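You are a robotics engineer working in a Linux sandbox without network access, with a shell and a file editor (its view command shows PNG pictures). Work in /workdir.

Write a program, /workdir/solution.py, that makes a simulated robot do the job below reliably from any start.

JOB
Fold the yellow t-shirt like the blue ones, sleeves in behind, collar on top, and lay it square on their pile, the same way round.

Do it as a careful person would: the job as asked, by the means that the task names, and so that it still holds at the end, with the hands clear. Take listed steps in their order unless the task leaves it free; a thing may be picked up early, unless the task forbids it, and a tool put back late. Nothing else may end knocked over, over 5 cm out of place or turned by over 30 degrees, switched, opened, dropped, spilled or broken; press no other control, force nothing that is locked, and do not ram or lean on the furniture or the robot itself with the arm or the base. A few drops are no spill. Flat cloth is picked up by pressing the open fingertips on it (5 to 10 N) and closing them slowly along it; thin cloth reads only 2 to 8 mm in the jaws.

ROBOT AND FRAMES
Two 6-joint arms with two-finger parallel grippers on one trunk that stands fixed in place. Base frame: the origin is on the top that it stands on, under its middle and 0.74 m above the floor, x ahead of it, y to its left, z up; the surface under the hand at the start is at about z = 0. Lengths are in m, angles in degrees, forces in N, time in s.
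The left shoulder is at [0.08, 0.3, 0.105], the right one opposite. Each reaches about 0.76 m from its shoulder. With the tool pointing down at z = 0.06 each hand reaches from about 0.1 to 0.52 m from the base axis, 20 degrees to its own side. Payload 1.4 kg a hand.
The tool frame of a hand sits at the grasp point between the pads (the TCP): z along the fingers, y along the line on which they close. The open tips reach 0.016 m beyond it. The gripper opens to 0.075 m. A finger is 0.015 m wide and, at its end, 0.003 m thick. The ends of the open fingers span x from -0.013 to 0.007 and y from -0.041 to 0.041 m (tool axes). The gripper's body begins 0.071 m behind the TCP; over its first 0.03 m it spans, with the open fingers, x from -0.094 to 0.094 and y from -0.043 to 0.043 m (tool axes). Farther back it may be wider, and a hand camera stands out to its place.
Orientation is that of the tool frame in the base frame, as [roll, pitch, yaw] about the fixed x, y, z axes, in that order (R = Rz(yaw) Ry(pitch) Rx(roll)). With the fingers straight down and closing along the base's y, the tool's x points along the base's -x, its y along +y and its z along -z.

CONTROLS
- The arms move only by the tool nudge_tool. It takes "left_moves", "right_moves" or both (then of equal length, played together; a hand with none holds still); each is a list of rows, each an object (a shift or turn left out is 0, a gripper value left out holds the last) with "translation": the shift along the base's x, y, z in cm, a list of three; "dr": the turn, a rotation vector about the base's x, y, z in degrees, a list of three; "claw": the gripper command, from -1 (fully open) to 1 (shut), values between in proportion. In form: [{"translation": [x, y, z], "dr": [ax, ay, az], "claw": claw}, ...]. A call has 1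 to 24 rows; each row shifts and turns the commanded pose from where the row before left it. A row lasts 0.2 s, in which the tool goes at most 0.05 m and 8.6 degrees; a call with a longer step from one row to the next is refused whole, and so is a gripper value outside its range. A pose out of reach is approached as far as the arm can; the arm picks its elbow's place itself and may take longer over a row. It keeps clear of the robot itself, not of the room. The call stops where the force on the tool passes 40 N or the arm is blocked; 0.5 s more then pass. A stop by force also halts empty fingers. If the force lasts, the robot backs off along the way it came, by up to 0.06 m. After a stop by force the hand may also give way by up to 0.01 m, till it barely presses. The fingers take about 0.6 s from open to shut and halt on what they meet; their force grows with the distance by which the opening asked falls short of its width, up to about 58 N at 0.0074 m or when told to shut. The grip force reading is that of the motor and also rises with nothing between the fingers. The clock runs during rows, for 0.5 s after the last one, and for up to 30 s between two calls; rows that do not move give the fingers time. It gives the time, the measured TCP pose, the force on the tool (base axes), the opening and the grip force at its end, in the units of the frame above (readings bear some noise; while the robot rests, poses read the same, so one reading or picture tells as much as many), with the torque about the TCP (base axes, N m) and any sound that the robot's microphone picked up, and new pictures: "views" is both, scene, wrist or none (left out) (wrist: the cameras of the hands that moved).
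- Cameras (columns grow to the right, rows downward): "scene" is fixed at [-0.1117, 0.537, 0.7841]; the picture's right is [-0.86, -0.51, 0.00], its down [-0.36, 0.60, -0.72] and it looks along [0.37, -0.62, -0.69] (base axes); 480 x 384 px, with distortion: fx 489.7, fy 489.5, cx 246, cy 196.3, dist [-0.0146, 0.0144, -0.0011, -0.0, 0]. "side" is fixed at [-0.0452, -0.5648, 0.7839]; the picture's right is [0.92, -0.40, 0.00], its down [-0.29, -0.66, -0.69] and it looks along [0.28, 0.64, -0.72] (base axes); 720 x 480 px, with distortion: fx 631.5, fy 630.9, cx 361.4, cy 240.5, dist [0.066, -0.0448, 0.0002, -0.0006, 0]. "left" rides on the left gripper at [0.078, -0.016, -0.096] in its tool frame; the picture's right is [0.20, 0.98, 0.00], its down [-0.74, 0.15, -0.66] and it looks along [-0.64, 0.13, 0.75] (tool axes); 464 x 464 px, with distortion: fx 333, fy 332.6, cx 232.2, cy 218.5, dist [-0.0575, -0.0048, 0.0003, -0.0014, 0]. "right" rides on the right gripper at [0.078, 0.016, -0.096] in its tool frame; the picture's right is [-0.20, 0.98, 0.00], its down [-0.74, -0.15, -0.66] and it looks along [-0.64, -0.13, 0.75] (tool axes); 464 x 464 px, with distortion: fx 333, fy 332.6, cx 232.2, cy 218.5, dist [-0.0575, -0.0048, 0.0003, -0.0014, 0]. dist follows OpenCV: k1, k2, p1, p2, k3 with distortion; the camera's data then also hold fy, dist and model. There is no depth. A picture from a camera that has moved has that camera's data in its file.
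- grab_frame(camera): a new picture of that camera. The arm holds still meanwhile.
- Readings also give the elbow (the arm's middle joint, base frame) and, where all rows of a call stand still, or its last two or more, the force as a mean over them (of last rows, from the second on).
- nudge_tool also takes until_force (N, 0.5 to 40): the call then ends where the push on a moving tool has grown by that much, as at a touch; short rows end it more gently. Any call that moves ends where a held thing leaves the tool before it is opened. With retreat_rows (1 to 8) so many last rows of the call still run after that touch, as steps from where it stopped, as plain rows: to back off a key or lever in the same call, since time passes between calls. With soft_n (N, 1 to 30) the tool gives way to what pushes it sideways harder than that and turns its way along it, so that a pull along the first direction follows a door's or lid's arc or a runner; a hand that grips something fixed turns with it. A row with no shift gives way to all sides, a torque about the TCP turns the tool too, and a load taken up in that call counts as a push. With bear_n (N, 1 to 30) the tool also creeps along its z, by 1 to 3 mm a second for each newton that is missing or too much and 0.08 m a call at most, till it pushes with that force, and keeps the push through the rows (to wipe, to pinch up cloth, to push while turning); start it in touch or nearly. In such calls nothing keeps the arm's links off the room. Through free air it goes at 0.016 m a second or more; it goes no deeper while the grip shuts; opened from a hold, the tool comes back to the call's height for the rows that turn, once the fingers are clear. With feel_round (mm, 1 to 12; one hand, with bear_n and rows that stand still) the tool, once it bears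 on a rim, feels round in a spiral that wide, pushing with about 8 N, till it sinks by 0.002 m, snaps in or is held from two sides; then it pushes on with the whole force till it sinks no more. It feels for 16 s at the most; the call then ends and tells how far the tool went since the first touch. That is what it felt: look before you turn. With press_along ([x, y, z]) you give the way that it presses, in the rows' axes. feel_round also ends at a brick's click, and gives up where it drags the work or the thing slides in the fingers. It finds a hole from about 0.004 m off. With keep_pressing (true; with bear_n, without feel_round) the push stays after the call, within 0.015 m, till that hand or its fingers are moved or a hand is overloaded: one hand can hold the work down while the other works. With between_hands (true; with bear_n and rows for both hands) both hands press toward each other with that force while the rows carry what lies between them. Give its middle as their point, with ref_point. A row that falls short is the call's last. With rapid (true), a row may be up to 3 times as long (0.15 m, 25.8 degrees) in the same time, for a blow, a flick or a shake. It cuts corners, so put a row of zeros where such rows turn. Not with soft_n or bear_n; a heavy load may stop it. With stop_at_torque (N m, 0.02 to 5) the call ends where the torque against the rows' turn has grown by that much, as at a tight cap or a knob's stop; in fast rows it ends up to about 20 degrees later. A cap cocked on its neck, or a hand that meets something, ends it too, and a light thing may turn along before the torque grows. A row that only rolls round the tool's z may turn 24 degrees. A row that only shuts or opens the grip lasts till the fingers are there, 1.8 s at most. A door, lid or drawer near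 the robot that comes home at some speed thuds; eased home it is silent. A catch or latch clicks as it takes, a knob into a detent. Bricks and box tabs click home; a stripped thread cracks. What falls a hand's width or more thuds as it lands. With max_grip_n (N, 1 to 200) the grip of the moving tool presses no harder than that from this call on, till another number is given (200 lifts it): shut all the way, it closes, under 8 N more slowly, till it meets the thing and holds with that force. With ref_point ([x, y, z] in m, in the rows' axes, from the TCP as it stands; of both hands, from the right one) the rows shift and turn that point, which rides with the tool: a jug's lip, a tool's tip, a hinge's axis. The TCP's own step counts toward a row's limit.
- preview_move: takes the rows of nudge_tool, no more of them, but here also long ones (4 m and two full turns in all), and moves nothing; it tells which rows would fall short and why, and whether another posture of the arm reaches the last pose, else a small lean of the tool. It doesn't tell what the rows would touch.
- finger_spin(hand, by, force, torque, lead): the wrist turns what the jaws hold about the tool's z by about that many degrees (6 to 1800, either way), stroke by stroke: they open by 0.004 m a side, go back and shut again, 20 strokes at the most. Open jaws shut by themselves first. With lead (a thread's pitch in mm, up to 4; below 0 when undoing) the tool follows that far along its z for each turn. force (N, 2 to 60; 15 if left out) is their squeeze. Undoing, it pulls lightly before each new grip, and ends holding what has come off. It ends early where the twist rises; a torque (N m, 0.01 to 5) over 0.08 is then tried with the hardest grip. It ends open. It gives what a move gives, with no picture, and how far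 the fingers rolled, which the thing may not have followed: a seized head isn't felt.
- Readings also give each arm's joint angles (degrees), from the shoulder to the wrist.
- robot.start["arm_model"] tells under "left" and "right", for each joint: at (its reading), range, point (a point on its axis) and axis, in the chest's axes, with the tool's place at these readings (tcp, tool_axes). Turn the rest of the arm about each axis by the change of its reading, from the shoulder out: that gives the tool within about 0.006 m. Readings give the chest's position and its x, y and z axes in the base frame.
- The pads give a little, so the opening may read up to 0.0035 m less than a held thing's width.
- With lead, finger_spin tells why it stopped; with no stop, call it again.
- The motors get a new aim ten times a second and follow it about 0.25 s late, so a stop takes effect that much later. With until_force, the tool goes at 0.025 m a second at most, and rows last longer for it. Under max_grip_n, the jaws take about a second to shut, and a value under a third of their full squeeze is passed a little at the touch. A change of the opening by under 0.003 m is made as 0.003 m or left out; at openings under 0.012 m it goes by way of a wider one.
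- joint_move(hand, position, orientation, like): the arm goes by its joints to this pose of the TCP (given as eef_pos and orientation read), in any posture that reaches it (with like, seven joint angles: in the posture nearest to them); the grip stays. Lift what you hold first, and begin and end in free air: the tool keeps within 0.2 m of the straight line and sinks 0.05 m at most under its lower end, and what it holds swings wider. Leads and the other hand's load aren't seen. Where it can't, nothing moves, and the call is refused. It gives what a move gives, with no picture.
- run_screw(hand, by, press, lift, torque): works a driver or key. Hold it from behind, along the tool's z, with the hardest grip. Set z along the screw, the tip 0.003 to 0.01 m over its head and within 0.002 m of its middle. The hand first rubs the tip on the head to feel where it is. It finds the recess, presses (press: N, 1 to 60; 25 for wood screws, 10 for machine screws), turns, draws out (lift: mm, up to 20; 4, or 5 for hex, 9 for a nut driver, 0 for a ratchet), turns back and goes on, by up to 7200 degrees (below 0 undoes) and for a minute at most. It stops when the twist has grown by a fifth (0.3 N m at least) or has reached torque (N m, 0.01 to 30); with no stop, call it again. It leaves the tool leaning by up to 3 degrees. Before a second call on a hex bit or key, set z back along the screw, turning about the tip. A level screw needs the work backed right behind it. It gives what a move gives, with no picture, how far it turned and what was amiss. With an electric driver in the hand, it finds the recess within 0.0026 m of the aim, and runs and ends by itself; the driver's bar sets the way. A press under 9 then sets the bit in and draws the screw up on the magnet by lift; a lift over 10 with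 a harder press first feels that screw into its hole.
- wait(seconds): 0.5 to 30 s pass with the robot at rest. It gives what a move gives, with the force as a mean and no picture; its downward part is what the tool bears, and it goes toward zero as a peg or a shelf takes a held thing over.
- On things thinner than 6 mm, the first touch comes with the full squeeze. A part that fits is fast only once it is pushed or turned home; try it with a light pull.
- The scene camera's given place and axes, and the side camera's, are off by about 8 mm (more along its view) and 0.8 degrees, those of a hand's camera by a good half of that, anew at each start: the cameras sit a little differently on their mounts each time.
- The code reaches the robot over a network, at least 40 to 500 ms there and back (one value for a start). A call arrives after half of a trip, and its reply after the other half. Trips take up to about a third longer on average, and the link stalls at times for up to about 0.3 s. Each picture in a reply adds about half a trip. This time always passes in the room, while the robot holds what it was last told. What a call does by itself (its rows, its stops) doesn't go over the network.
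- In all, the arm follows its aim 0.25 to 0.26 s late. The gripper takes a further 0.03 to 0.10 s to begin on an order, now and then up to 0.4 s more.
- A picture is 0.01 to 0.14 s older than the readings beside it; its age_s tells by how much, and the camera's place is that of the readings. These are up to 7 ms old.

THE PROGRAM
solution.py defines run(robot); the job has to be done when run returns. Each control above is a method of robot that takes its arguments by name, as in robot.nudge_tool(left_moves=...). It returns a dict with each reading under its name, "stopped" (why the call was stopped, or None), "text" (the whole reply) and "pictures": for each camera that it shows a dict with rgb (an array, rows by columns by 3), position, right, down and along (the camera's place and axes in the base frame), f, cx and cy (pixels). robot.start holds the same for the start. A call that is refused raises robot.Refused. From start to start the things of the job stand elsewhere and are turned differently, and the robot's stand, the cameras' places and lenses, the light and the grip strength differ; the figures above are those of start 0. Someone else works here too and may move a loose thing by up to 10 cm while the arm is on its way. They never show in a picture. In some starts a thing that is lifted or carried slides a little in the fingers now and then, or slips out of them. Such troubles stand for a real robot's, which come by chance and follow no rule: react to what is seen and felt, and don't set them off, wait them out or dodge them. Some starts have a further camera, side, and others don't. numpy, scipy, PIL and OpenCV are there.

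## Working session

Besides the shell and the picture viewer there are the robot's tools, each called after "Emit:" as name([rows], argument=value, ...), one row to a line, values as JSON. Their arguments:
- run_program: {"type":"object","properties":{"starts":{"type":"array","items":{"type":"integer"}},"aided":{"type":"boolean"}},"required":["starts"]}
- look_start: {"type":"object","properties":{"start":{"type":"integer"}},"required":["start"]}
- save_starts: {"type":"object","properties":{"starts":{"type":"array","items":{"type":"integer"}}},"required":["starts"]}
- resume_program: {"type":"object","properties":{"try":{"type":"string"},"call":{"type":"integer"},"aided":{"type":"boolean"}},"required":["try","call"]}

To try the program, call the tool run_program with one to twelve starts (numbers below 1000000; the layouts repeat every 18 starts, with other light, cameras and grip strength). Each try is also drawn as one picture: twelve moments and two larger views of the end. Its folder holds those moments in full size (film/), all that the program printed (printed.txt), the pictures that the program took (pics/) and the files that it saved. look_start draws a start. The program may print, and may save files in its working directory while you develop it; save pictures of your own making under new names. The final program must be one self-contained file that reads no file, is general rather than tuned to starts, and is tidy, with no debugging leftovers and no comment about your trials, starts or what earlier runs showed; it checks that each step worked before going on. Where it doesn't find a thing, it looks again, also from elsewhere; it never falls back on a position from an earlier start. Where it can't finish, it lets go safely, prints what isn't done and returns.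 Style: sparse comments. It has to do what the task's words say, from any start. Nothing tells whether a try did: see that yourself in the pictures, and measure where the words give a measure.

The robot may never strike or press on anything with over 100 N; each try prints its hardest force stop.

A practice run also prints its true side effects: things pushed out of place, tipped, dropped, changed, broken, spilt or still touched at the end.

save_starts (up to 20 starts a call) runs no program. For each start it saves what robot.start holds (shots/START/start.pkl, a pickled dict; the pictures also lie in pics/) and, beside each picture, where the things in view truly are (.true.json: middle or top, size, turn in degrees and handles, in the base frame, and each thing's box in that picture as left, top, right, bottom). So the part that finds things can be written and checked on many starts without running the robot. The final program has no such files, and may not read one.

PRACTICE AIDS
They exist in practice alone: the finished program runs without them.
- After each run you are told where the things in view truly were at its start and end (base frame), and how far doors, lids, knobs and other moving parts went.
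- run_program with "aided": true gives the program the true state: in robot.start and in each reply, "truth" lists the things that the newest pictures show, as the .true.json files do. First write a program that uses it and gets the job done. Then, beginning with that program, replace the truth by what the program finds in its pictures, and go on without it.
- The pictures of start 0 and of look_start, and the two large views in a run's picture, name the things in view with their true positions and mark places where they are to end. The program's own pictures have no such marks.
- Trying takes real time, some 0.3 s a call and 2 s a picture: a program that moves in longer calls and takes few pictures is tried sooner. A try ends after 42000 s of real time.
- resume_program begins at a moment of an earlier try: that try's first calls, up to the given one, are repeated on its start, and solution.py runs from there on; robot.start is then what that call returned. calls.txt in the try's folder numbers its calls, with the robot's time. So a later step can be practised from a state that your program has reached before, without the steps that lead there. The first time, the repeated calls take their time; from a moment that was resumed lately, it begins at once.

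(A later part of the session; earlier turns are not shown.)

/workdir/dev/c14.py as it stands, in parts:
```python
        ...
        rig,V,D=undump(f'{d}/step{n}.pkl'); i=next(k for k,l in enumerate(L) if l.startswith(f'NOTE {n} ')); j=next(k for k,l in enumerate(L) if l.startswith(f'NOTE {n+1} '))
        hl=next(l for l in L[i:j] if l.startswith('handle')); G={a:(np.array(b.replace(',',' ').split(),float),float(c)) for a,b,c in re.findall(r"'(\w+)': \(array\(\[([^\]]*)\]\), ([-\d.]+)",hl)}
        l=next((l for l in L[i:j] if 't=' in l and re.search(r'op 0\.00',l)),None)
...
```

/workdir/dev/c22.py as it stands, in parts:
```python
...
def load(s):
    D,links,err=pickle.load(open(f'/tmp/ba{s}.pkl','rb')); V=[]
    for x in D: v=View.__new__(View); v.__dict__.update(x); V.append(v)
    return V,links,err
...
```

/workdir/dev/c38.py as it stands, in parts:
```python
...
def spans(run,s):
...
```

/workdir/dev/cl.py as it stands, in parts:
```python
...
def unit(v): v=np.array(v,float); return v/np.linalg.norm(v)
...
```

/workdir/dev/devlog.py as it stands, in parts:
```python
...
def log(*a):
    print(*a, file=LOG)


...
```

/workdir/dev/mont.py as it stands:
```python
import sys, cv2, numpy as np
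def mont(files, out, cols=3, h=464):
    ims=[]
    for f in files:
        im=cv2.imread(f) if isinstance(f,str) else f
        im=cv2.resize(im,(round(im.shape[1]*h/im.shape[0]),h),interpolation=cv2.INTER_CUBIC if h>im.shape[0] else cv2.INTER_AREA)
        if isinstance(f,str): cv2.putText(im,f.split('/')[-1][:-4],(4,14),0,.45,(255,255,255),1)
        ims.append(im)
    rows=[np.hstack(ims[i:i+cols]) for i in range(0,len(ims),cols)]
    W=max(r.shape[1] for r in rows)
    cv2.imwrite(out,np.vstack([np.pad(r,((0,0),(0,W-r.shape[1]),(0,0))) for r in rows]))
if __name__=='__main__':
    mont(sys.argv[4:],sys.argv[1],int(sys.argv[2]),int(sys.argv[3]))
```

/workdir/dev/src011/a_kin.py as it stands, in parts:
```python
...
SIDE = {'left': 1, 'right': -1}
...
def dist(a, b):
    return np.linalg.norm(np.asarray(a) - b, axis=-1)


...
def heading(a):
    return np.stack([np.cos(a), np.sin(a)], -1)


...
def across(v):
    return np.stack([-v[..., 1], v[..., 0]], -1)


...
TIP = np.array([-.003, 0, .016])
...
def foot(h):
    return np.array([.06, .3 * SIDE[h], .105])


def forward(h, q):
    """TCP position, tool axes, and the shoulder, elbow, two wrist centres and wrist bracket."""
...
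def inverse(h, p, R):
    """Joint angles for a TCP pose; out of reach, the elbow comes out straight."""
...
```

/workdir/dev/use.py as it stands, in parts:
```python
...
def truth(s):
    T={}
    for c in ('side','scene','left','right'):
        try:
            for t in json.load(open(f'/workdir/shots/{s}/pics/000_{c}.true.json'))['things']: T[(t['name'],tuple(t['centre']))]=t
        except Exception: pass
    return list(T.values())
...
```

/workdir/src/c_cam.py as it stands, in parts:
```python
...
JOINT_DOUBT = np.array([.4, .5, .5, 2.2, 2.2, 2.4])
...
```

View /workdir/v/a.png

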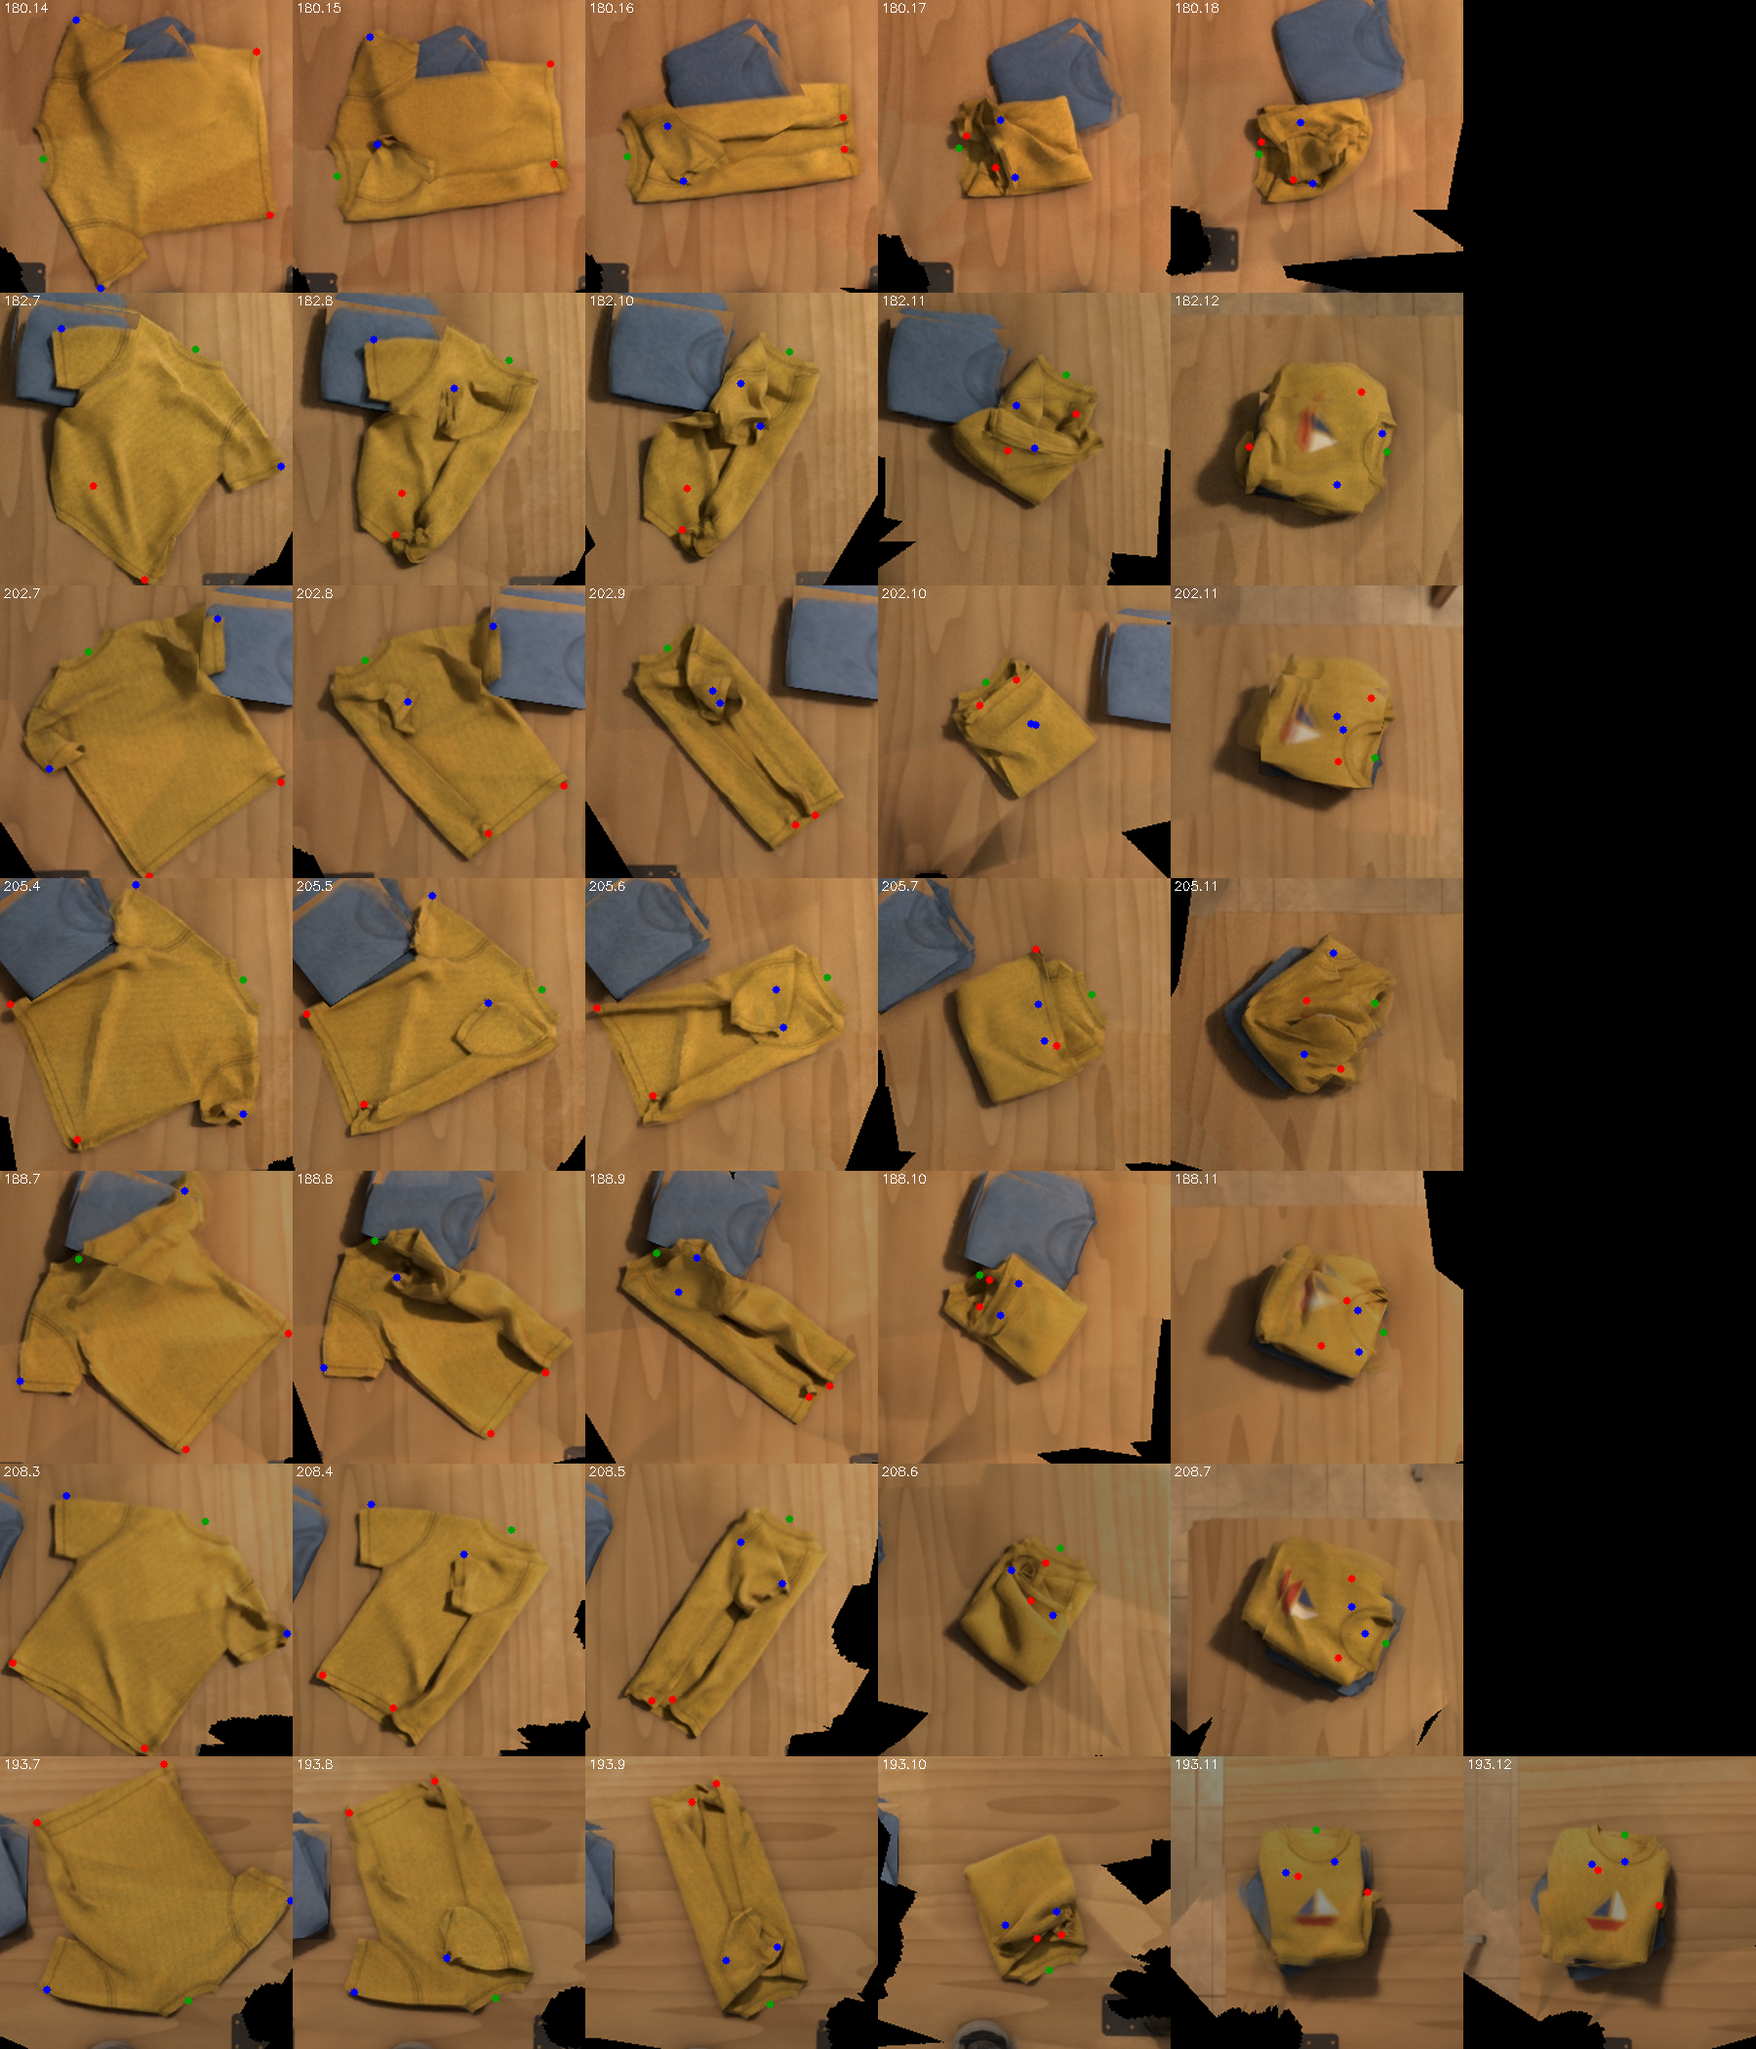

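```bash
cd /workdir; awk '/^NOTE 2 /{p=1} /^NOTE 7 /{p=0} p' runs/016_start208/log.txt | cut -c1-175; cat dev/c33.py dev/c43.py dev/use.py
```

```text
NOTE 2 views 4 hidden 0 cpu 17 (0.58, 0.034)
LIE area 0.067 error 8.5 flap 0.61 wrinkles 65 rough 8.72 size [0.973 0.975] print 0 face 0
SIDE LAY cost 20.8 span 0.278 face 0 [0.12  0.019] [0.202 0.284] then 0.0
plan {'left': (array([ 0.325, -0.039]), -33.0), 'right': (array([ 0.249, -0.156]), -33.0)} margin 0.012 cost 220 clear 0.011 1 tilt 0.00 jump 13 miss 0.005 at 31 strain 0.001
plan {'left': (array([0.274, 0.016]), -95.0), 'right': (array([ 0.528, -0.158]), -169.0)} margin 0.012 cost 55 clear 0.011 1 tilt 0.00 jump 18 miss 0.001 at 14 strain 0.000
  2032 + 19s t=107.8 n=17 l [ 0.269 -0.011  0.05 ] F[-3  3  1] op 0.0451 0 r [ 0.52  -0.161  0.05 ] F[-6 -1  0] op 0.0451 0 
  2051 +231s t=110.9 n=12 l [ 0.269 -0.015  0.034] F[-2  1 -3] op 0.0027 44 r [ 0.515 -0.161  0.027] F[-4 -1 -2] op 0.0024 36 
  2281 +471s t=116.4 n=24 l [0.346 0.105 0.336] F[ 0  1 -2] op 0.0027 44 r [ 0.519 -0.108  0.324] F[4 5 4] op 0.0024 35 
  2752 +217s t=121.9 n=24 l [ 0.038 -0.126  0.046] F[ 0 -5 -1] op 0.0446 0 r [ 0.268 -0.366  0.054] F[ 2 -1 -1] op 0.0451 0 
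  2969 +  7s t=122.9 n=2 l [ 0.035 -0.121  0.111] F[ 0  0 -2] op 0.0446 0 r [ 0.263 -0.366  0.115] F[3 1 0] op 0.0451 0 
  2976 + 16s t=128.6 n=24 l [0.149 0.114 0.442] F[ 1  0 -1] op 0.0751 0 r [ 0.189 -0.141  0.403] F[-1  2 -4] op 0.0748 0 
  2993 +  9s t=131.5 n=7 l [0.232 0.038 0.407] F[-2  1 -3] op 0.0751 0 r [ 0.234 -0.043  0.352] F[ 0 -2 -2] op 0.0748 0 
NOTE 3 views 4 hidden 0 cpu 22 (0.95, 0.023)
LIE area 0.115 error 5.1 flap 0.00 wrinkles 28 rough 0.73 size [0.981 0.979] print 0 face -1
FOLDING COST 19.179769157898225
plan {'left': (array([ 0.32 , -0.038]), -33.0), 'right': (array([ 0.243, -0.155]), -33.0)} margin 0.012 cost 220 clear 0.011 1 tilt 0.00 jump 13 miss 0.005 at 31 strain 0.001
FOLD SIDE 1 [array([0.134, 0.005]), array([0.22 , 0.298])]
plan {'left': (array([ 0.066, -0.116]), 30.0), 'right': (array([ 0.264, -0.348]), 72.0)} margin 0.012 cost 18 clear 0.006 1 tilt 0.00 jump 16 miss 0.000 at 4 strain 0.000
  PREVIEW left hand would fall short: row 11, 12, 13 (row 11: the arm would meet the robot's body; short by 0.022 m and 8.0 degrees; no clear posture reaches the last pose fro
plan {'left': (array([ 0.066, -0.116]), 30.0), 'right': (array([ 0.264, -0.348]), 72.0)} margin 0.018 cost 24 clear 0.013 1 tilt 0.00 jump 24 miss 0.000 at 4 strain 0.000
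  PREVIEW left hand would fall short: row 13 (row 13: the arm would meet the robot's body; short by 0.032 m and 25.0 degrees; no clear posture reaches the last pose from here;
plan {'left': (array([ 0.066, -0.116]), 30.0), 'right': (array([ 0.264, -0.348]), 72.0)} margin 0.026 cost 42 clear 0.024 1 tilt 0.00 jump 13 miss 0.000 at 5 strain 0.000
  3018 + 14s t=141.5 n=24 l [ 0.146 -0.043  0.198] F[-2  5 -4] op 0.0451 0 r [ 0.309 -0.219  0.188] F[-1  0  2] op 0.0448 0 
  3032 + 12s t=145.3 n=16 l [ 0.065 -0.126  0.05 ] F[-1  2  1] op 0.0451 0 r [ 0.271 -0.343  0.05 ] F[ 0 -1  3] op 0.0448 0 
  3044 +136s t=148.8 n=14 l [ 0.072 -0.121  0.033] F[ 1  1 -2] op 0.0032 21 r [ 0.27  -0.336  0.036] F[-1 -1 -1] op 0.0027 14 
  3179 +217s t=154.3 n=24 l [ 0.118 -0.056  0.029] F[-1  0  2] op 0.0448 1 r [ 0.408 -0.142  0.032] F[-6 -3 -1] op 0.0451 0 
  3397 + 51s t=156.0 n=5 l [ 0.122 -0.025  0.114] F[ 0  0 -2] op 0.0448 0 r [ 0.429 -0.122  0.114] F[4 1 0] op 0.0451 0 
  3448 + 14s t=161.8 n=24 l [0.14  0.065 0.296] F[-1 -1 -1] op 0.0748 0 r [ 0.298 -0.065  0.302] F[3 1 2] op 0.0751 0 
  3462 + 11s t=165.6 n=16 l [0.138 0.104 0.425] F[ 0 -2 -1] op 0.0748 0 r [ 0.189 -0.08   0.382] F[1 0 2] op 0.0751 0 
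  3474 +  9s t=168.6 n=7 l [0.22  0.019 0.379] F[-2  1 -4] op 0.0748 0 r [ 0.274 -0.075  0.352] F[-2  0 -3] op 0.0751 0 
NOTE 4 views 4 hidden 0 cpu 28 (0.73, 0.035)
FOLLOW [ 0.007 -0.002] turn -0.01 misfit 0.18
FOLD SIDE -1 [array([-0.14 ,  0.011]), array([-0.219,  0.282])]
plan {'left': (array([0.212, 0.104]), -95.0), 'right': (array([0.484, 0.026]), -135.0)} margin 0.012 cost 12 clear 0.021 1 tilt 0.00 jump 13 miss 0.000 at 17 strain 0.000
  3487 + 11s t=174.3 n=18 l [0.208 0.075 0.05 ] F[2 0 2] op 0.0451 0 r [0.471 0.02  0.046] F[-6 -6 -3] op 0.0451 0 
  3498 + 99s t=177.8 n=13 l [0.204 0.074 0.034] F[ 0  0 -1] op 0.0030 20 r [0.469 0.017 0.027] F[-3 -2 -1] op 0.0024 56 
  3598 +109s t=183.3 n=24 l [ 0.147 -0.005  0.035] F[-1  6 -1] op 0.0451 0 r [ 0.355 -0.192  0.035] F[0 1 1] op 0.0451 0 
  3707 + 25s t=185.1 n=5 l [ 0.124 -0.018  0.121] F[ 1 -1 -2] op 0.0451 0 r [ 0.345 -0.216  0.123] F[-3  0 -3] op 0.0451 0 
  3732 + 14s t=190.4 n=22 l [0.126 0.097 0.417] F[-2 -2 -2] op 0.0751 0 r [ 0.17  -0.069  0.369] F[ 2 -1 -1] op 0.0748 0 
  3747 +  8s t=193.5 n=7 l [0.246 0.043 0.39 ] F[-2  0 -2] op 0.0751 0 r [ 0.25  -0.053  0.344] F[ 0 -1 -1] op 0.0748 0 
NOTE 5 views 4 hidden 0 cpu 31 (0.49, 0.033)
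FOLLOW [-0.014 -0.003] turn -0.03 misfit 0.22
BOX [0.151 0.375] filled 0.99 jut 0.011 wrinkles 83
HALF
plan {'left': (array([0.167, 0.063]), -34.0), 'right': (array([ 0.1  , -0.045]), -34.0)} margin 0.012 cost 43 clear 0.011 1 tilt 0.00 jump 13 miss 0.001 at 0 strain 0.001
  3761 + 14s t=200.4 n=22 l [0.179 0.05  0.057] F[0 1 2] op 0.0446 0 r [ 0.107 -0.061  0.048] F[1 0 3] op 0.0451 0 
  3776 +152s t=203.6 n=12 l [0.182 0.044 0.041] F[ 1  0 -2] op 0.0030 43 r [ 0.111 -0.064  0.034] F[-1 -1 -2] op 0.0019 21 
  3927 +309s t=209.6 n=24 l [ 0.421 -0.12   0.052] F[-7  3 -1] op 0.0151 0 r [ 0.349 -0.221  0.039] F[-3  0 -1] op 0.0151 0 
  4236 +136s t=211.8 n=8 l [ 0.452 -0.137  0.125] F[-5  2 -3] op 0.0448 0 r [ 0.383 -0.244  0.122] F[ 2  1 -1] op 0.0451 0 
  4372 + 27s t=217.6 n=24 l [0.396 0.061 0.372] F[ 3 -1  3] op 0.0748 0 r [ 0.277 -0.139  0.34 ] F[ 1 -1  0] op 0.0751 0 
  4399 +  6s t=219.4 n=6 l [0.367 0.087 0.397] F[2 0 2] op 0.0748 0 r [ 0.256 -0.136  0.378] F[ 2 -2  2] op 0.0751 0 
  4406 +  9s t=222.3 n=7 l [0.251 0.042 0.393] F[2 0 2] op 0.0748 0 r [ 0.348 -0.182  0.344] F[-2  0 -3] op 0.0751 0 
NOTE 6 views 4 hidden 0 cpu 35 (0.28, 0.051)
BOX [0.156 0.199] filled 0.97 jut 0.009 wrinkles 120
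  4416 + 10s t=225.8 n=8 l [0.371 0.203 0.366] F[ 2 -2  1] op 0.0748 0 r [ 0.391 -0.035  0.37 ] F[-2 -2 -3] op 0.0751 0 
  4427 +  9s t=228.6 n=7 l [0.273 0.15  0.405] F[1 0 3] op 0.0748 0 r [0.315 0.052 0.343] F[-2 -2 -2] op 0.0751 0 
PILE [0.442 0.2  ] [-0.415 -0.91 ] [0.164 0.183]
CARRY True
plan {'left': (array([ 0.322, -0.041]), -33.0), 'right': (array([ 0.234, -0.141]), -33.0)} margin 0.012 cost 247 clear 0.011 1 tilt 0.00 jump 14 miss 0.007 at 31 strain 0.001
  4443 + 16s t=235.8 n=24 l [0.322 0.021 0.188] F[-3  4 -4] op 0.0446 0 r [ 0.252 -0.094  0.167] F[2 1 2] op 0.0446 0 
  4459 + 25s t=238.4 n=10 l [ 0.331 -0.052  0.053] F[-2  2  0] op 0.0446 0 r [ 0.243 -0.152  0.049] F[-1  1  2] op 0.0446 0 
  4484 +263s t=242.2 n=13 l [ 0.335 -0.055  0.039] F[-2  2 -1] op 0.0057 37 r [ 0.251 -0.155  0.035] F[ 1  1 -1] op 0.0051 56 
  4747 +401s t=247.8 n=24 l [ 0.388 -0.024  0.262] F[ 1 -1  0] op 0.0054 35 r [ 0.406 -0.163  0.265] F[-5 -2 -6] op 0.0049 56 
  5148 +290s t=253.3 n=24 l [0.392 0.239 0.111] F[-1 -1  0] op 0.0051 34 r [0.516 0.191 0.102] F[-2 -5  1] op 0.0046 56 
  5438 +203s t=256.5 n=13 l [0.427 0.325 0.158] F[ 0 -1 -4] op 0.0454 0 r [0.558 0.267 0.129] F[ 1  2 -2] op 0.0454 0 
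  5642 + 44s t=262.7 n=24 l [0.324 0.233 0.386] F[0 0 0] op 0.0748 0 r [0.386 0.047 0.32 ] F[4 5 6] op 0.0751 0 
  5685 +  5s t=264.1 n=4 l [0.311 0.23  0.402] F[0 1 1] op 0.0748 0 r [0.367 0.018 0.337] F[1 2 3] op 0.0751 0 
  5692 + 10s t=267.4 n=7 l [0.207 0.158 0.439] F[1 3 2] op 0.0748 0 r [ 0.364 -0.069  0.329] F[1 2 2] op 0.0751 0 
exec(open('/workdir/dev/use.py').read())
LINES=[]
log=lambda *a:LINES.append(' '.join(map(str,a)))
VARIANT=dict(sweep=True); MOST_MOVES=1e9
def rig_of(L):
    f=glob.glob(f'/workdir/runs/01[23]_start{L}/*.pkl'); rig,V,d=undump(f[0]); rig.clutter=morph(clutter(V),cv2.MORPH_DILATE,.03)
    p=true_pile(L); rig.pile.middle=np.array(p['centre'][:2]); rig.pile.way=heading(np.radians(p['yaw']+90)); rig.pile.size=np.array([.156,.18])
    rig.errors={h:np.zeros(15) for h in HANDS}; rig.commanded=np.array([0,-12,76,80,90,75.]*2); rig.reachable=lambda Q:True; rig.handle=lambda hands,Q,*a,**k:(setattr(rig,'Q',Q),hands)[1]
    return rig
def fakebox(frame,w,l):
    s=Shape.__new__(Shape); s.mask=fill(np.array([frame(p) for p in ((-w/2,0),(w/2,0),(w/2,l),(-w/2,l))])); s.points=GRID[s.mask]; s.area=len(s.points)*CELL**2; s.rim=rim(s.mask); s.deeper=0; s.printed=False
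    return Box(s,frame.v)
def brief(name,f):
    LINES.clear(); t=time.time()
    try: r=f(); ok='ok'
    except Untidy: ok='FAIL'
    out=name+' '+ok+' '+' ; '.join(l.split('cost')[1].replace('clear ','c').replace('tilt ','t').replace('jump ','j').replace('miss ','m').replace('strain ','s').replace(' at ','@').replace('0.','.') for l in LINES if l.startswith('plan'))+' (%.0fs)'%(time.time()-t)
    m=[l.split() for l in LINES if l.startswith('plan')]
    tight=m and min(float(m[-1][m[-1].index('clear')+i]) for i in (1,2))<.004 or m and float(m[-1][m[-1].index('jump')+1])>30
    if ok=='FAIL' or os.environ.get('V') or out.count(';') or tight: print('   ',out,flush=True)
def placements(job):
    out=[]
    for cuff_left in (0,1):
        hem,cuff=[POINTS[n,1][0]+BITE*POINTS[n,1][1] for n in('hem','cuff')]
        line = unit(cuff - hem) * (1 if cuff_left else -1)
        own = Frame((hem + cuff) / 2, line, across(line) * np.sign(across(line) @ (CENTRE - hem)))
        frames, span = lay_frames(), dist(hem, cuff)
        grasps={'left':Grasp(np.array([.3,.15]),np.array([0,-1])),'right':Grasp(np.array([.3,-.15]),np.array([0,1]))}
        shirts = Frame(frames(own.own(np.zeros(2))), *(frames.direction(own.own(own.origin + d)) for d in np.eye(2)))
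        a,b=job.laying_cost(frames, grasps, span, .41),job.folding_cost(shirts)
        hand=dot(across(frames.u),frames.v)>0
        for k in (0,1):
            c=a+b+1e3*(hand==k); i=c.argmin(); out.append((a[i],b[i],upright(shirts.origin[i],shirts.v[i])))
    return sorted(out,key=lambda o:o[0]+o[1])
if __name__=='__main__':
  for L in map(int,sys.argv[1:]):
    job=Job.__new__(Job); rig=job.rig=rig_of(L); job.moves=0; job.misses=0; job.shunned=[]; P=placements(job); last=None
    print('L',L,end=' ',flush=True)
    for a,b,F in P[:3]:
        if last is not None and dist(F.origin,last.origin)<.08: continue
        last=F; os.environ.get('V') and print('  at',F((0,.19)),'way %.0f'%np.degrees(angle(F.v)),'%.0f+%.0f'%(a,b))
        box=fakebox(F,.168,.37); brief('half%.0f/%.0f'%(np.degrees(angle(F.v)),b),lambda:job.fold_over(box.grasps(PAIR - .004), box.frame((0, box.size[1] - .21)), -box.way, .02))
        box=fakebox(upright(F((0,.173)),F.v),.178,.197); job.shape=box.shape; brief('carry%.0f/%.0f'%(np.degrees(angle(F.v)),b),lambda:job.carry(box))
    box=fakebox(upright(rig.pile.middle-.09*rig.pile.way,rig.pile.way),.178,.197); job.shape=box.shape; job.shape.printed=True; brief('again',lambda:job.carry(box))
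"""exact map of close pair pinches by enumeration"""
exec(open('/workdir/dev/use.py').read())
from multiprocessing import Pool
SP=float(sys.argv[1]); LE=float(sys.argv[2]); TW=float(sys.argv[3])
tw,le,fl=np.array(list(product(np.linspace(-TW,TW,5),np.linspace(-LE,LE,7),(0,180)))).T
own=(tw/30)**2+(le/25)**2
def cands(h,p,a):
    R=tool_axes(a+np.radians(tw+fl),np.radians(le)); q=inverse(h,at(p,.0)-R@TIP,R); P,R2,J=forward(h,q); b=balls(P,R2,J)
    ok=(slack(q).min(-1)>4)&(q[:,2]>34)&(dist(P+R2@TIP,at(p))<.002)&(gaps_to_body(b).min(-1)>.008)
    return b[ok][:,:17].astype(np.float32),own[ok]
RR=(RADII[:17,None]+RADII[:17]).astype(np.float32)
def pair(m,a):
    u=across(heading(a)); best=99
    for s in (1,-1):
        pl,pr=m+s*u*SP/2,m-s*u*SP/2
        if crossing_cost(pl,pr)>150: continue
        A,ca=cands('left',pl,a); B,cb=cands('right',pr,a)
        if not len(A) or not len(B): continue
        a2,b2=A.reshape(-1,3),B.reshape(-1,3); d=np.sqrt(np.maximum((a2**2).sum(1)[:,None]+(b2**2).sum(1)-2*a2@b2.T,0)).reshape(len(A),17,len(B),17)
        g=(d-RR[None,:,None,:]).min((1,3)); best=min(best,(ca[:,None]+cb+99*(g<.008)).min())
    return best
xs,ys,As=np.arange(.1,.62,.02),np.arange(0,.42,.02),np.arange(0,180,15)
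def job(a): return [[pair(np.array([x,y]),np.radians(a)) for y in ys] for x in xs]
T=np.array(Pool(2).map(job,As)); T=np.concatenate([np.roll(T[::-1],1,0)[:,:,:0:-1],T],2); np.save('/tmp/pair_%s_%s_%s.npy'%tuple(sys.argv[1:4]),T)
ims=[]
for a,t in zip(As,T):
    im=cv2.applyColorMap((np.clip(t/4,0,1)*255).astype(np.uint8),cv2.COLORMAP_JET); im[t>50]=30; im=cv2.resize(im[::-1,::-1],None,fx=7,fy=7,interpolation=0)
    for x in (.2,.3,.4,.5): r=int((.61-x)/.02*7); im[r]=im[r]//2+100
    for y in (-.3,-.2,-.1,0,.1,.2,.3): c=int((.41-y)/.02*7); im[:,c]=im[:,c]//2+100
    cv2.putText(im,'v %d'%a,(3,14),0,.5,(255,255,255),1); ims.append(im)
cv2.imwrite(sys.argv[4],np.vstack([np.hstack(ims[:6]),np.hstack(ims[6:])]))
import glob,sys,pickle,json,time,os
for f in sorted(glob.glob('/workdir/src/[a-y]*.py')): exec(compile(open(f).read(),f,'exec'))
sys.path.insert(0,'/workdir/dev')
from mont import mont
np.set_printoptions(suppress=True,linewidth=190,precision=3)
def show(im): return np.ascontiguousarray(im[::-1,::-1,::-1])
def px(p): return (np.array(GRID.shape[1::-1])-1-cells(p)[...,::-1]).round().astype(np.int32)
def edge(im,mask,col):
    cv2.drawContours(im,cv2.findContours(np.ascontiguousarray(mask[::-1,::-1]).astype(np.uint8),cv2.RETR_LIST,cv2.CHAIN_APPROX_NONE)[0],-1,col,1)
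def truth(s):
    T={}
    for c in ('side','scene','left','right'):
        try:
            for t in json.load(open(f'/workdir/shots/{s}/pics/000_{c}.true.json'))['things']: T[(t['name'],tuple(t['centre']))]=t
        except Exception: pass
    return list(T.values())
def true_pile(s): return max([t for t in truth(s) if 'blue' in t['name']],key=lambda t:t['centre'][2])
def undump(f):
    d=pickle.load(open(f,'rb')); V=[]
    for x in d['views']:
        v=View.__new__(View); v.__dict__.update(x); v.rgb=cv2.imdecode(x['rgb'],1); v.open=np.unpackbits(x['open'])[:v.rgb[...,0].size].reshape(v.rgb.shape[:2]); V.append(v)
        if v.name in HANDS: v.backlash=backlash(v.name,v.joints)
    rig=Rig.__new__(Rig); rig.errors=d['errors']; rig.table=np.unpackbits(d['table'])[:GRID[...,0].size].reshape(GRID.shape[:2])>0
    rig.pile=Pile.__new__(Pile); rig.pile.middle,rig.pile.way,rig.pile.size=d['pile']
    rig.clutter=np.unpackbits(d['clutter'])[:rig.table.size].reshape(rig.table.shape)>0 if 'clutter' in d else rig.table&False
    return rig,V,d
def fused(V,z):
    o=[v.overhead(z) for v in V]; w=[(cv2.distanceTransform(m.astype(np.uint8),2,3).clip(0,8)*(-unit(at(GRID)-v.eye)[...,2])**12)[...,None]**2 for (a,m),v in zip(o,V)]
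    g=[110/np.median(a[m][:,1]) for a,m in o]
    return np.clip(sum(a*k*x for (a,m),k,x in zip(o,w,g))/(sum(w)+1e-12),0,255).astype(np.uint8)
def crop(im,c,r=.29):
    x,y=px(np.array(c)); n=int(r/CELL); im=np.pad(im,((n,n),(n,n),(0,0))); return np.ascontiguousarray(im[y:y+2*n,x:x+2*n])
def mark(im,t):
    if t:
        for p,col in zip(t['own_corners']+[t['neck']],[(0,0,255),(0,0,255),(255,0,0),(255,0,0),(0,160,0)]): cv2.circle(im,tuple(px(np.array(p)).tolist()),3,col,-1)
```

```bash
cd /workdir; ls runs/016_start208 | head -40; head -c 1500 runs/016_start208/calls.txt; ls runs/016_start208/pics | wc -l; ls runs/016_start208/pics | head -8; cat runs/016_start208/pics/$(ls runs/016_start208/pics | grep json | sed -n 20p)
python3 - <<'E'
exec(open('/workdir/dev/use.py').read())
for L in range(18):
    B=sorted([t for t in truth(L) if 'blue' in t['name']],key=lambda t:t['centre'][2])
    print(L,[(np.round(t['centre'],3).tolist(),t['yaw'],t['size']) for t in B][-2:] if L<2 else '', (np.array(B[-1]['centre'])-B[0]['centre']).round(3), round(B[-1]['yaw']-B[0]['yaw'],1),len(B))
E
```

```text
calls.txt
film
film.png
log.txt
pics
printed.txt
solution.py
step0.pkl
step1.pkl
step10.pkl
step11.pkl
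step12.pkl
step13.pkl
step14.pkl
step15.pkl
step2.pkl
step3.pkl
step4.pkl
step5.pkl
step6.pkl
step7.pkl
step8.pkl
step9.pkl
1 5.6 s nudge_tool
2 8.2 s nudge_tool
3 13.9 s nudge_tool
4 15.7 s nudge_tool
5 21.3 s nudge_tool
6 30.9 s nudge_tool
7 33.8 s nudge_tool
8 35.5 s preview_move
9 40.9 s nudge_tool
10 42.0 s nudge_tool
11 45.2 s nudge_tool
12 50.7 s nudge_tool
13 56.2 s nudge_tool
14 57.4 s nudge_tool
15 63.1 s nudge_tool
16 64.9 s nudge_tool
17 67.6 s nudge_tool
18 69.6 s preview_move
19 69.9 s preview_move
20 75.3 s nudge_tool
21 77.9 s nudge_tool
22 81.0 s nudge_tool
23 86.5 s nudge_tool
24 90.1 s nudge_tool
25 95.9 s nudge_tool
26 97.1 s nudge_tool
27 100.1 s nudge_tool
28 103.8 s preview_move
29 107.8 s nudge_tool
30 110.9 s nudge_tool
31 116.4 s nudge_tool
32 121.9 s nudge_tool
33 122.9 s nudge_tool
34 128.6 s nudge_tool
35 131.5 s nudge_tool
36 134.2 s preview_move
37 135.2 s preview_move
38 136.0 s preview_move
39 141.5 s nudge_tool
40 145.3 s nudge_tool
41 148.8 s nudge_tool
42 154.3 s nudge_tool
43 156.0 s nudge_tool
44 161.8 s nudge_tool
45 165.6 s nudge_tool
46 168.6 s nudge_tool
47 170.0 s preview_move
48 174.3 s nudge_tool
49 177.8 s nudge_tool
50 183.3 s nudge_tool
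51 185.1 s nudge_tool
52 190.4 s nudge_tool
53 193.5 s nudge_tool
54 195.4 s preview_move
55 200.4 s nudge_tool
56 203.6 s nudge_tool
57 209.6 s nudge_tool
58 211.8 s nudge_tool
59 217.6 s nudge_tool
60 219.4 s nudge_tool
61 222.3 s nudge_tool
62 225.8 s nudge_tool
63 228.6 s nudge_tool
64 230.2 s preview_move
65 235.8 s nudge_tool
66 238.4 s nudge_tool
67 242.2 s nudge_tool
68 247.8 s nudge_tool
69 253.3 s nudge_tool334
000_left.json
000_left.png
000_right.json
000_right.png
000_scene.json
000_scene.png
000_side.json
000_side.png
{"position": [0.2113, -0.0751, 0.1353], "right": [-0.9133, 0.4073, 0.0015], "down": [0.331, 0.7401, 0.5854], "along": [0.2373, 0.5351, -0.8108], "f": 333.0, "cx": 232.2, "cy": 218.5, "fy": 332.6, "dist": [-0.0575, -0.0048, 0.0003, -0.0014, 0], "model": "radial", "age_s": 0.016}0 [([0.398, 0.014, 0.01], -159.0, [0.18, 0.199, 0.02]), ([0.388, 0.016, 0.03], -156.0, [0.18, 0.199, 0.02])] [-0.01   0.002  0.02 ] 3.0 2
1 [([0.559, -0.046, 0.01], 177.0, [0.18, 0.199, 0.02]), ([0.554, -0.04, 0.03], -180.0, [0.18, 0.199, 0.02])] [-0.005  0.006  0.02 ] -357.0 2
2  [0. 0. 0.] 0.0 1
3  [0.001 0.006 0.02 ] 3.0 2
4  [-0.005  0.005  0.02 ] 2.0 2
5  [-0.003  0.01   0.02 ] 3.0 2
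6  [0.001 0.007 0.02 ] 3.0 2
7  [-0.006  0.     0.02 ] 3.0 2
8  [-0.002  0.004  0.02 ] 3.0 2
9  [0.001 0.003 0.02 ] 3.0 2
10  [-0.002  0.002  0.02 ] 3.0 2
11  [-0.005  0.006  0.02 ] -357.0 2
12  [-0.002  0.003  0.02 ] 3.0 2
13  [-0.006 -0.005  0.02 ] 3.0 2
14  [-0.005 -0.009  0.02 ] 3.0 2
15  [-0.002 -0.001  0.02 ] 3.0 2
16  [-0.009  0.005  0.02 ] 3.0 2
17  [-0.004  0.005  0.02 ] 3.0 2
```

```bash
cd /workdir; cat dev/c42.py; cat dev/c46.py; cat dev/c38.py
```

```text
"""every pinch: kind, hand, r, lean (+ = towards camera side), opening"""
exec(open('/workdir/dev/use.py').read())
import re
from c38 import spans
run=sys.argv[1]; rows=[]
M={h:np.array([[.2*s,.98,0],[-.74,.15*s,-.66],[-.64,.13*s,.75]]) for h,s in SIDE.items()}
for f in sorted(glob.glob(f'/workdir/runs/{run}_start*/log.txt')):
    s=f.split('start')[1].split('/')[0]; L=open(f).read().split('NOTE '); O=spans(run,s)
    for n in range(len(L)-2):
        T=L[n+1].split('\n'); ip=[i for i,l in enumerate(T) if l.startswith('plan')]
        if not ip: continue
        pl=T[ip[-1]]; G=re.findall(r"'(\w+)': \(array\(\[\s*(\S+)\s*,\s*(\S+?)\s*\]\), (\S+?)\)",pl)
        after=[l for l in T[ip[-1]:] if re.search(r'op \S+ (\d\d)',l)]
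        if not after: continue
        kind=next((w for w in ('CARRY','HALF','FOLD SIDE','TIPS','PAIR','SIDE LAY') if w in L[n+1]),'ONE')
        for h,x,y,t in G:
            ks=[k for k in range(O[n][0]+1,O[n][1]) if os.path.exists(f'/workdir/runs/{run}_start{s}/pics/{k:03d}_{h}.json')]
            if len(ks)<2: continue
            j=json.load(open(f'/workdir/runs/{run}_start{s}/pics/{ks[-2]:03d}_{h}.json')); A=np.array([j[k] for k in ('right','down','along')]); R=A.T@M[h]
            op=float(re.search(h[0]+r' \[[^\]]*\] F\[[^\]]*\] op (\S+)',after[0]).group(1))
            rows.append((kind,s,n,h[0],dist((float(x),float(y)),foot(h)[:2]),np.degrees(np.arcsin(R[2,0])),np.degrees(wrap(angle(R[:,1])-np.radians(float(t)),np.pi)),op*1000))
for kind in ('ONE','TIPS','PAIR','SIDE LAY','FOLD SIDE','HALF','CARRY'):
    r=[x for x in rows if x[0]==kind]; print(kind,len(r),'missed',sum(x[-1]<.8 for x in r),'op',np.percentile([x[-1] for x in r],(10,50,90)))
    print('  ',' '.join('%s.%d%s(r%.2f L%d t%d o%.1f)'%x[1:] for x in r if x[-1]<.8 or kind in('HALF','CARRY')))
"""before / after pairs in the packet's own way; after at height z with true pile"""
exec(open('/workdir/dev/use.py').read())
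import re
run=sys.argv[1]; H=int(sys.argv[2]); ims=[]; R=float(os.environ.get('R',.16))
def cut(im,o,v):
    u=-across(v); M=cv2.getAffineTransform(np.float32([px(o),px(o+R*u),px(o+R*v)]),np.float32([(H/2,H/2),(H,H/2),(H/2,0)]))
    return cv2.warpAffine(im,M,(H,H),flags=cv2.INTER_CUBIC),lambda p:tuple((np.array([(p[:2]-o)@u,-(p[:2]-o)@v])/R*H/2+H/2).round().astype(int).tolist())
for a in sys.argv[3:]:
    s,ns=a.split(':'); L=open(f'/workdir/runs/{run}_start{s}/log.txt').read().split('NOTE ')
    for n in map(int,ns.split(',')):
        pl=[l for l in L[n].split('\n') if l.startswith('plan')][-1]; G=re.findall(r"'(\w)\w+': \(array\(\[\s*(\S+)\s*,\s*(\S+?)\s*\]\), (\S+?)\)",pl)
        rig,V,d=undump(f'/workdir/runs/{run}_start{s}/step{n-1}.pkl'); v=heading(np.radians(float(G[0][3])))
        im,f=cut(show(fused(V,rig.ground(GRID)+.018)),d['centre'],v)
        for h,x,y,t in G: cv2.circle(im,f(np.array([float(x),float(y)])),4,(0,0,255) if h=='l' else (255,0,0),-1)
        cv2.putText(im,'%s.%d'%(s,n-1),(3,14),0,.5,(255,255,255),1); ims.append(im); est=rig.pile
        rig,V,d=undump(f'/workdir/runs/{run}_start{s}/step{n}.pkl'); B=sorted([x for x in d['all'] or [] if 'blue' in x['name']],key=lambda x:-x['centre'][2])
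        P=upright(np.array(B[0]['centre'][:2]),heading(np.radians(B[0]['yaw']+90))) if B else upright(est.middle,est.way)
        im,f=cut(show(fused(V,.058)),P.origin,P.v); C=np.array([(-1,-1),(1,-1),(1,1),(-1,1)])*(.09,.0995)
        if B: cv2.polylines(im,[np.array([f(P(c)) for c in C])],True,(255,255,255),1)
        cv2.polylines(im,[np.array([f(upright(est.middle,est.way)(c)) for c in C])],True,(255,255,0),1)
        for p,col in zip(d['released'],[(0,0,255),(255,0,0)]): cv2.circle(im,f(np.array(p)),4,col,-1)
        t=d['truth']
        if t:
            for p in t['corners']: cv2.circle(im,f(np.array(p)),3,(255,255,255),-1)
            for p in t['own_corners']: cv2.circle(im,f(np.array(p)),3,(255,0,255),1)
            cv2.circle(im,f(np.array(t['neck'])),4,(0,200,0),-1); cv2.putText(im,'top %.3f neck z %.3f'%(t['top_z'],t['neck'][2]),(3,H-5),0,.45,(255,255,255),1)
        ims.append(im)
mont(ims,'/workdir/v/a.png',int(os.environ.get('C',6)),H)
"""pictures taken during op n: RUN H cams start:n,n (suffix l/r/s picks the camera)"""
import sys,os,glob,cv2,json,pickle,numpy as np
sys.path.insert(0,'/workdir/dev'); from mont import mont
def spans(run,s):
    D=f'/workdir/runs/{run}_start{s}'; P=sorted((int(os.path.basename(f).split('_')[0]),json.load(open(f))['position']) for f in glob.glob(D+'/pics/*_left.json'))
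    out=[]; k0=0
    for n in range(len(glob.glob(D+'/step*.pkl'))):
        V=[v for v in pickle.load(open(f'{D}/step{n}.pkl','rb'))['views'] if v['name']=='left']; ks=[]
        for v in V:
            k0=next(k for k,p in P if k>k0 and np.abs(np.array(p)-v['read'][0]).max()<2e-4); ks.append(k0)
        out.append(ks)
    return [(a[-1],b[0]) for a,b in zip(out,out[1:]+[[9999]])]
if __name__=='__main__':
    run,H,cams=sys.argv[1],int(sys.argv[2]),sys.argv[3]; ims=[]
    for a in sys.argv[4:]:
        s,ns=a.split(':'); O=spans(run,s)
        for n in ns.split(','):
            cs=cams
            if n[-1] in 'lrsd': cs=n[-1]; n=n[:-1]
            for c in cs:
                name=dict(l='left',r='right',s='scene',d='side')[c]
                ks=[k for k in range(O[int(n)][0]+1,min(O[int(n)][1],O[int(n)][0]+40)) if os.path.exists(f'/workdir/runs/{run}_start{s}/pics/{k:03d}_{name}.png')]
                for k in ks[-2:] if c in 'lr' else ks:
                    im=cv2.imread(f'/workdir/runs/{run}_start{s}/pics/{k:03d}_{name}.png')
                    if c in 'lr' and 'Z' in os.environ: im=np.ascontiguousarray(im[60:380,70:390])
                    cv2.putText(im,f'{s}.{n} {c}{k}',(4,22),0,.8,(255,255,255),2); ims.append(im)
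    mont(ims,'/workdir/v/a.png',int(os.environ.get('C',6)),H)
```

```bash
cd /workdir; cat > dev/c47.py <<'E'
"""tracking error at hover and release: estimated true tip minus planned, in radial/tangential mm"""
exec(open('/workdir/dev/use.py').read())
import re
from c38 import spans
run=sys.argv[1]; rows=[]; rel=[]
M={h:np.array([[.2*s,.98,0],[-.74,.15*s,-.66],[-.64,.13*s,.75]]) for h,s in SIDE.items()}
for f in sorted(glob.glob(f'/workdir/runs/{run}_start*/log.txt')):
    s=f.split('start')[1].split('/')[0]; L=open(f).read().split('NOTE '); O=spans(run,s); E=pickle.load(open(f.replace('log.txt','step0.pkl'),'rb'))['errors']
    for n in range(len(L)-2):
        T=L[n+1].split('\n'); ip=[i for i,l in enumerate(T) if l.startswith('plan')]
        if not ip: continue
        pl=T[ip[-1]]; G=re.findall(r"'(\w+)': \(array\(\[\s*(\S+)\s*,\s*(\S+?)\s*\]\), (\S+?)\)",pl)
        C=[l for l in T[ip[-1]:] if ' op ' in l]; k=[i for i,l in enumerate(C) if re.search(r'op \S+ (\d\d)',l)]
        if not k: continue
        for h,x,y,t in G:
            ks=[j for j in range(O[n][0]+1,O[n][1]) if os.path.exists(f'/workdir/runs/{run}_start{s}/pics/{j:03d}_{h}.json')]
            if len(ks)<2: continue
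            out=[]
            for kk,line,tt in ((ks[-2],C[k[0]-1],.009),(ks[-1],C[k[0]],.014)):
                j=json.load(open(f'/workdir/runs/{run}_start{s}/pics/{kk:03d}_{h}.json')); A=np.array([j[k] for k in ('right','down','along')]); u,_,v=np.linalg.svd(A.T@M[h]); R=u@v
                p=np.array(re.search(h[0]+r' \[([^\]]*)\]',line).group(1).split(),float); q=inverse(h,p,R)+JOINT_DOUBT*E[h][:6]; P,R2,_=forward(h,q)
                tip=P+R2@TIP+.004*E[h][6:9]; e=np.array([float(x),float(y)]); w=heading(np.radians(float(t))); d=tip[:2]-e-tt*w; o=unit(e-foot(h)[:2])
                out+=[d@o,d@across(o)*SIDE[h],tip[2]]
            rows.append((int(s),SIDE[h],dist(e,foot(h)[:2]),*out))
A=np.array(rows); A[:,3:]*=1000; np.set_printoptions(precision=1)
for a,b in ((0,.25),(.25,.33),(.33,.41),(.41,.49),(.49,.7)):
    k=(A[:,2]>a)&(A[:,2]<=b); print(a,k.sum(),'median',np.median(A[k,3:],0),'sd',1.48*np.median(abs(A[k,3:]-np.median(A[k,3:],0)),0))
for s in np.unique(A[:,0]): print(s,[np.median(A[(A[:,0]==s)&(A[:,1]==h),3:5],0) for h in (1,-1)])
E
cd dev; python3 c47.py 016
```

```text
0 91 median [ 1.1 -1.2 32.2 -0.1 -0.5 18.8] sd [1.2 1.3 1.1 2.6 2.5 2.2]
0.25 77 median [ 0.8 -1.1 32.7 -1.7 -1.1 16.6] sd [1.6 1.7 1.2 2.2 2.  2.7]
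0.33 61 median [ 0.7 -0.7 34.3 -1.6  0.1 15.7] sd [1.6 1.7 2.  3.3 2.1 3. ]
0.41 46 median [-0.1 -0.4 35.1 -1.2 -0.1 14.8] sd [2.  1.8 3.2 2.1 2.  4.4]
0.49 59 median [-1.2  0.1 35.2 -1.5 -0.7 12.9] sd [2.4 2.3 5.8 2.7 1.6 3.6]
180.0 [array([-0.3, -0.9]), array([-1.1, -0.7])]
182.0 [array([0.5, 0.6]), array([ 0.4, -1.2])]
185.0 [array([ 1.5, -3. ]), array([ 0.9, -0.9])]
188.0 [array([-0. , -1.5]), array([ 0.1, -1. ])]
193.0 [array([ 0.7, -0.3]), array([-0.4, -1. ])]
196.0 [array([ 1.9, -0.7]), array([ 0.6, -0.6])]
199.0 [array([-0.2, -1.3]), array([ 1.1, -0.7])]
202.0 [array([0.5, 1.1]), array([ 0.2, -0.3])]
205.0 [array([ 0.3, -0.4]), array([ 0.1, -1.1])]
208.0 [array([ 1.1, -1. ]), array([-0.5, -0.3])]
212.0 [array([ 2.1, -0.9]), array([ 1.9, -1.7])]
215.0 [array([0.1, 0.2]), array([-0.3, -0.2])]
```

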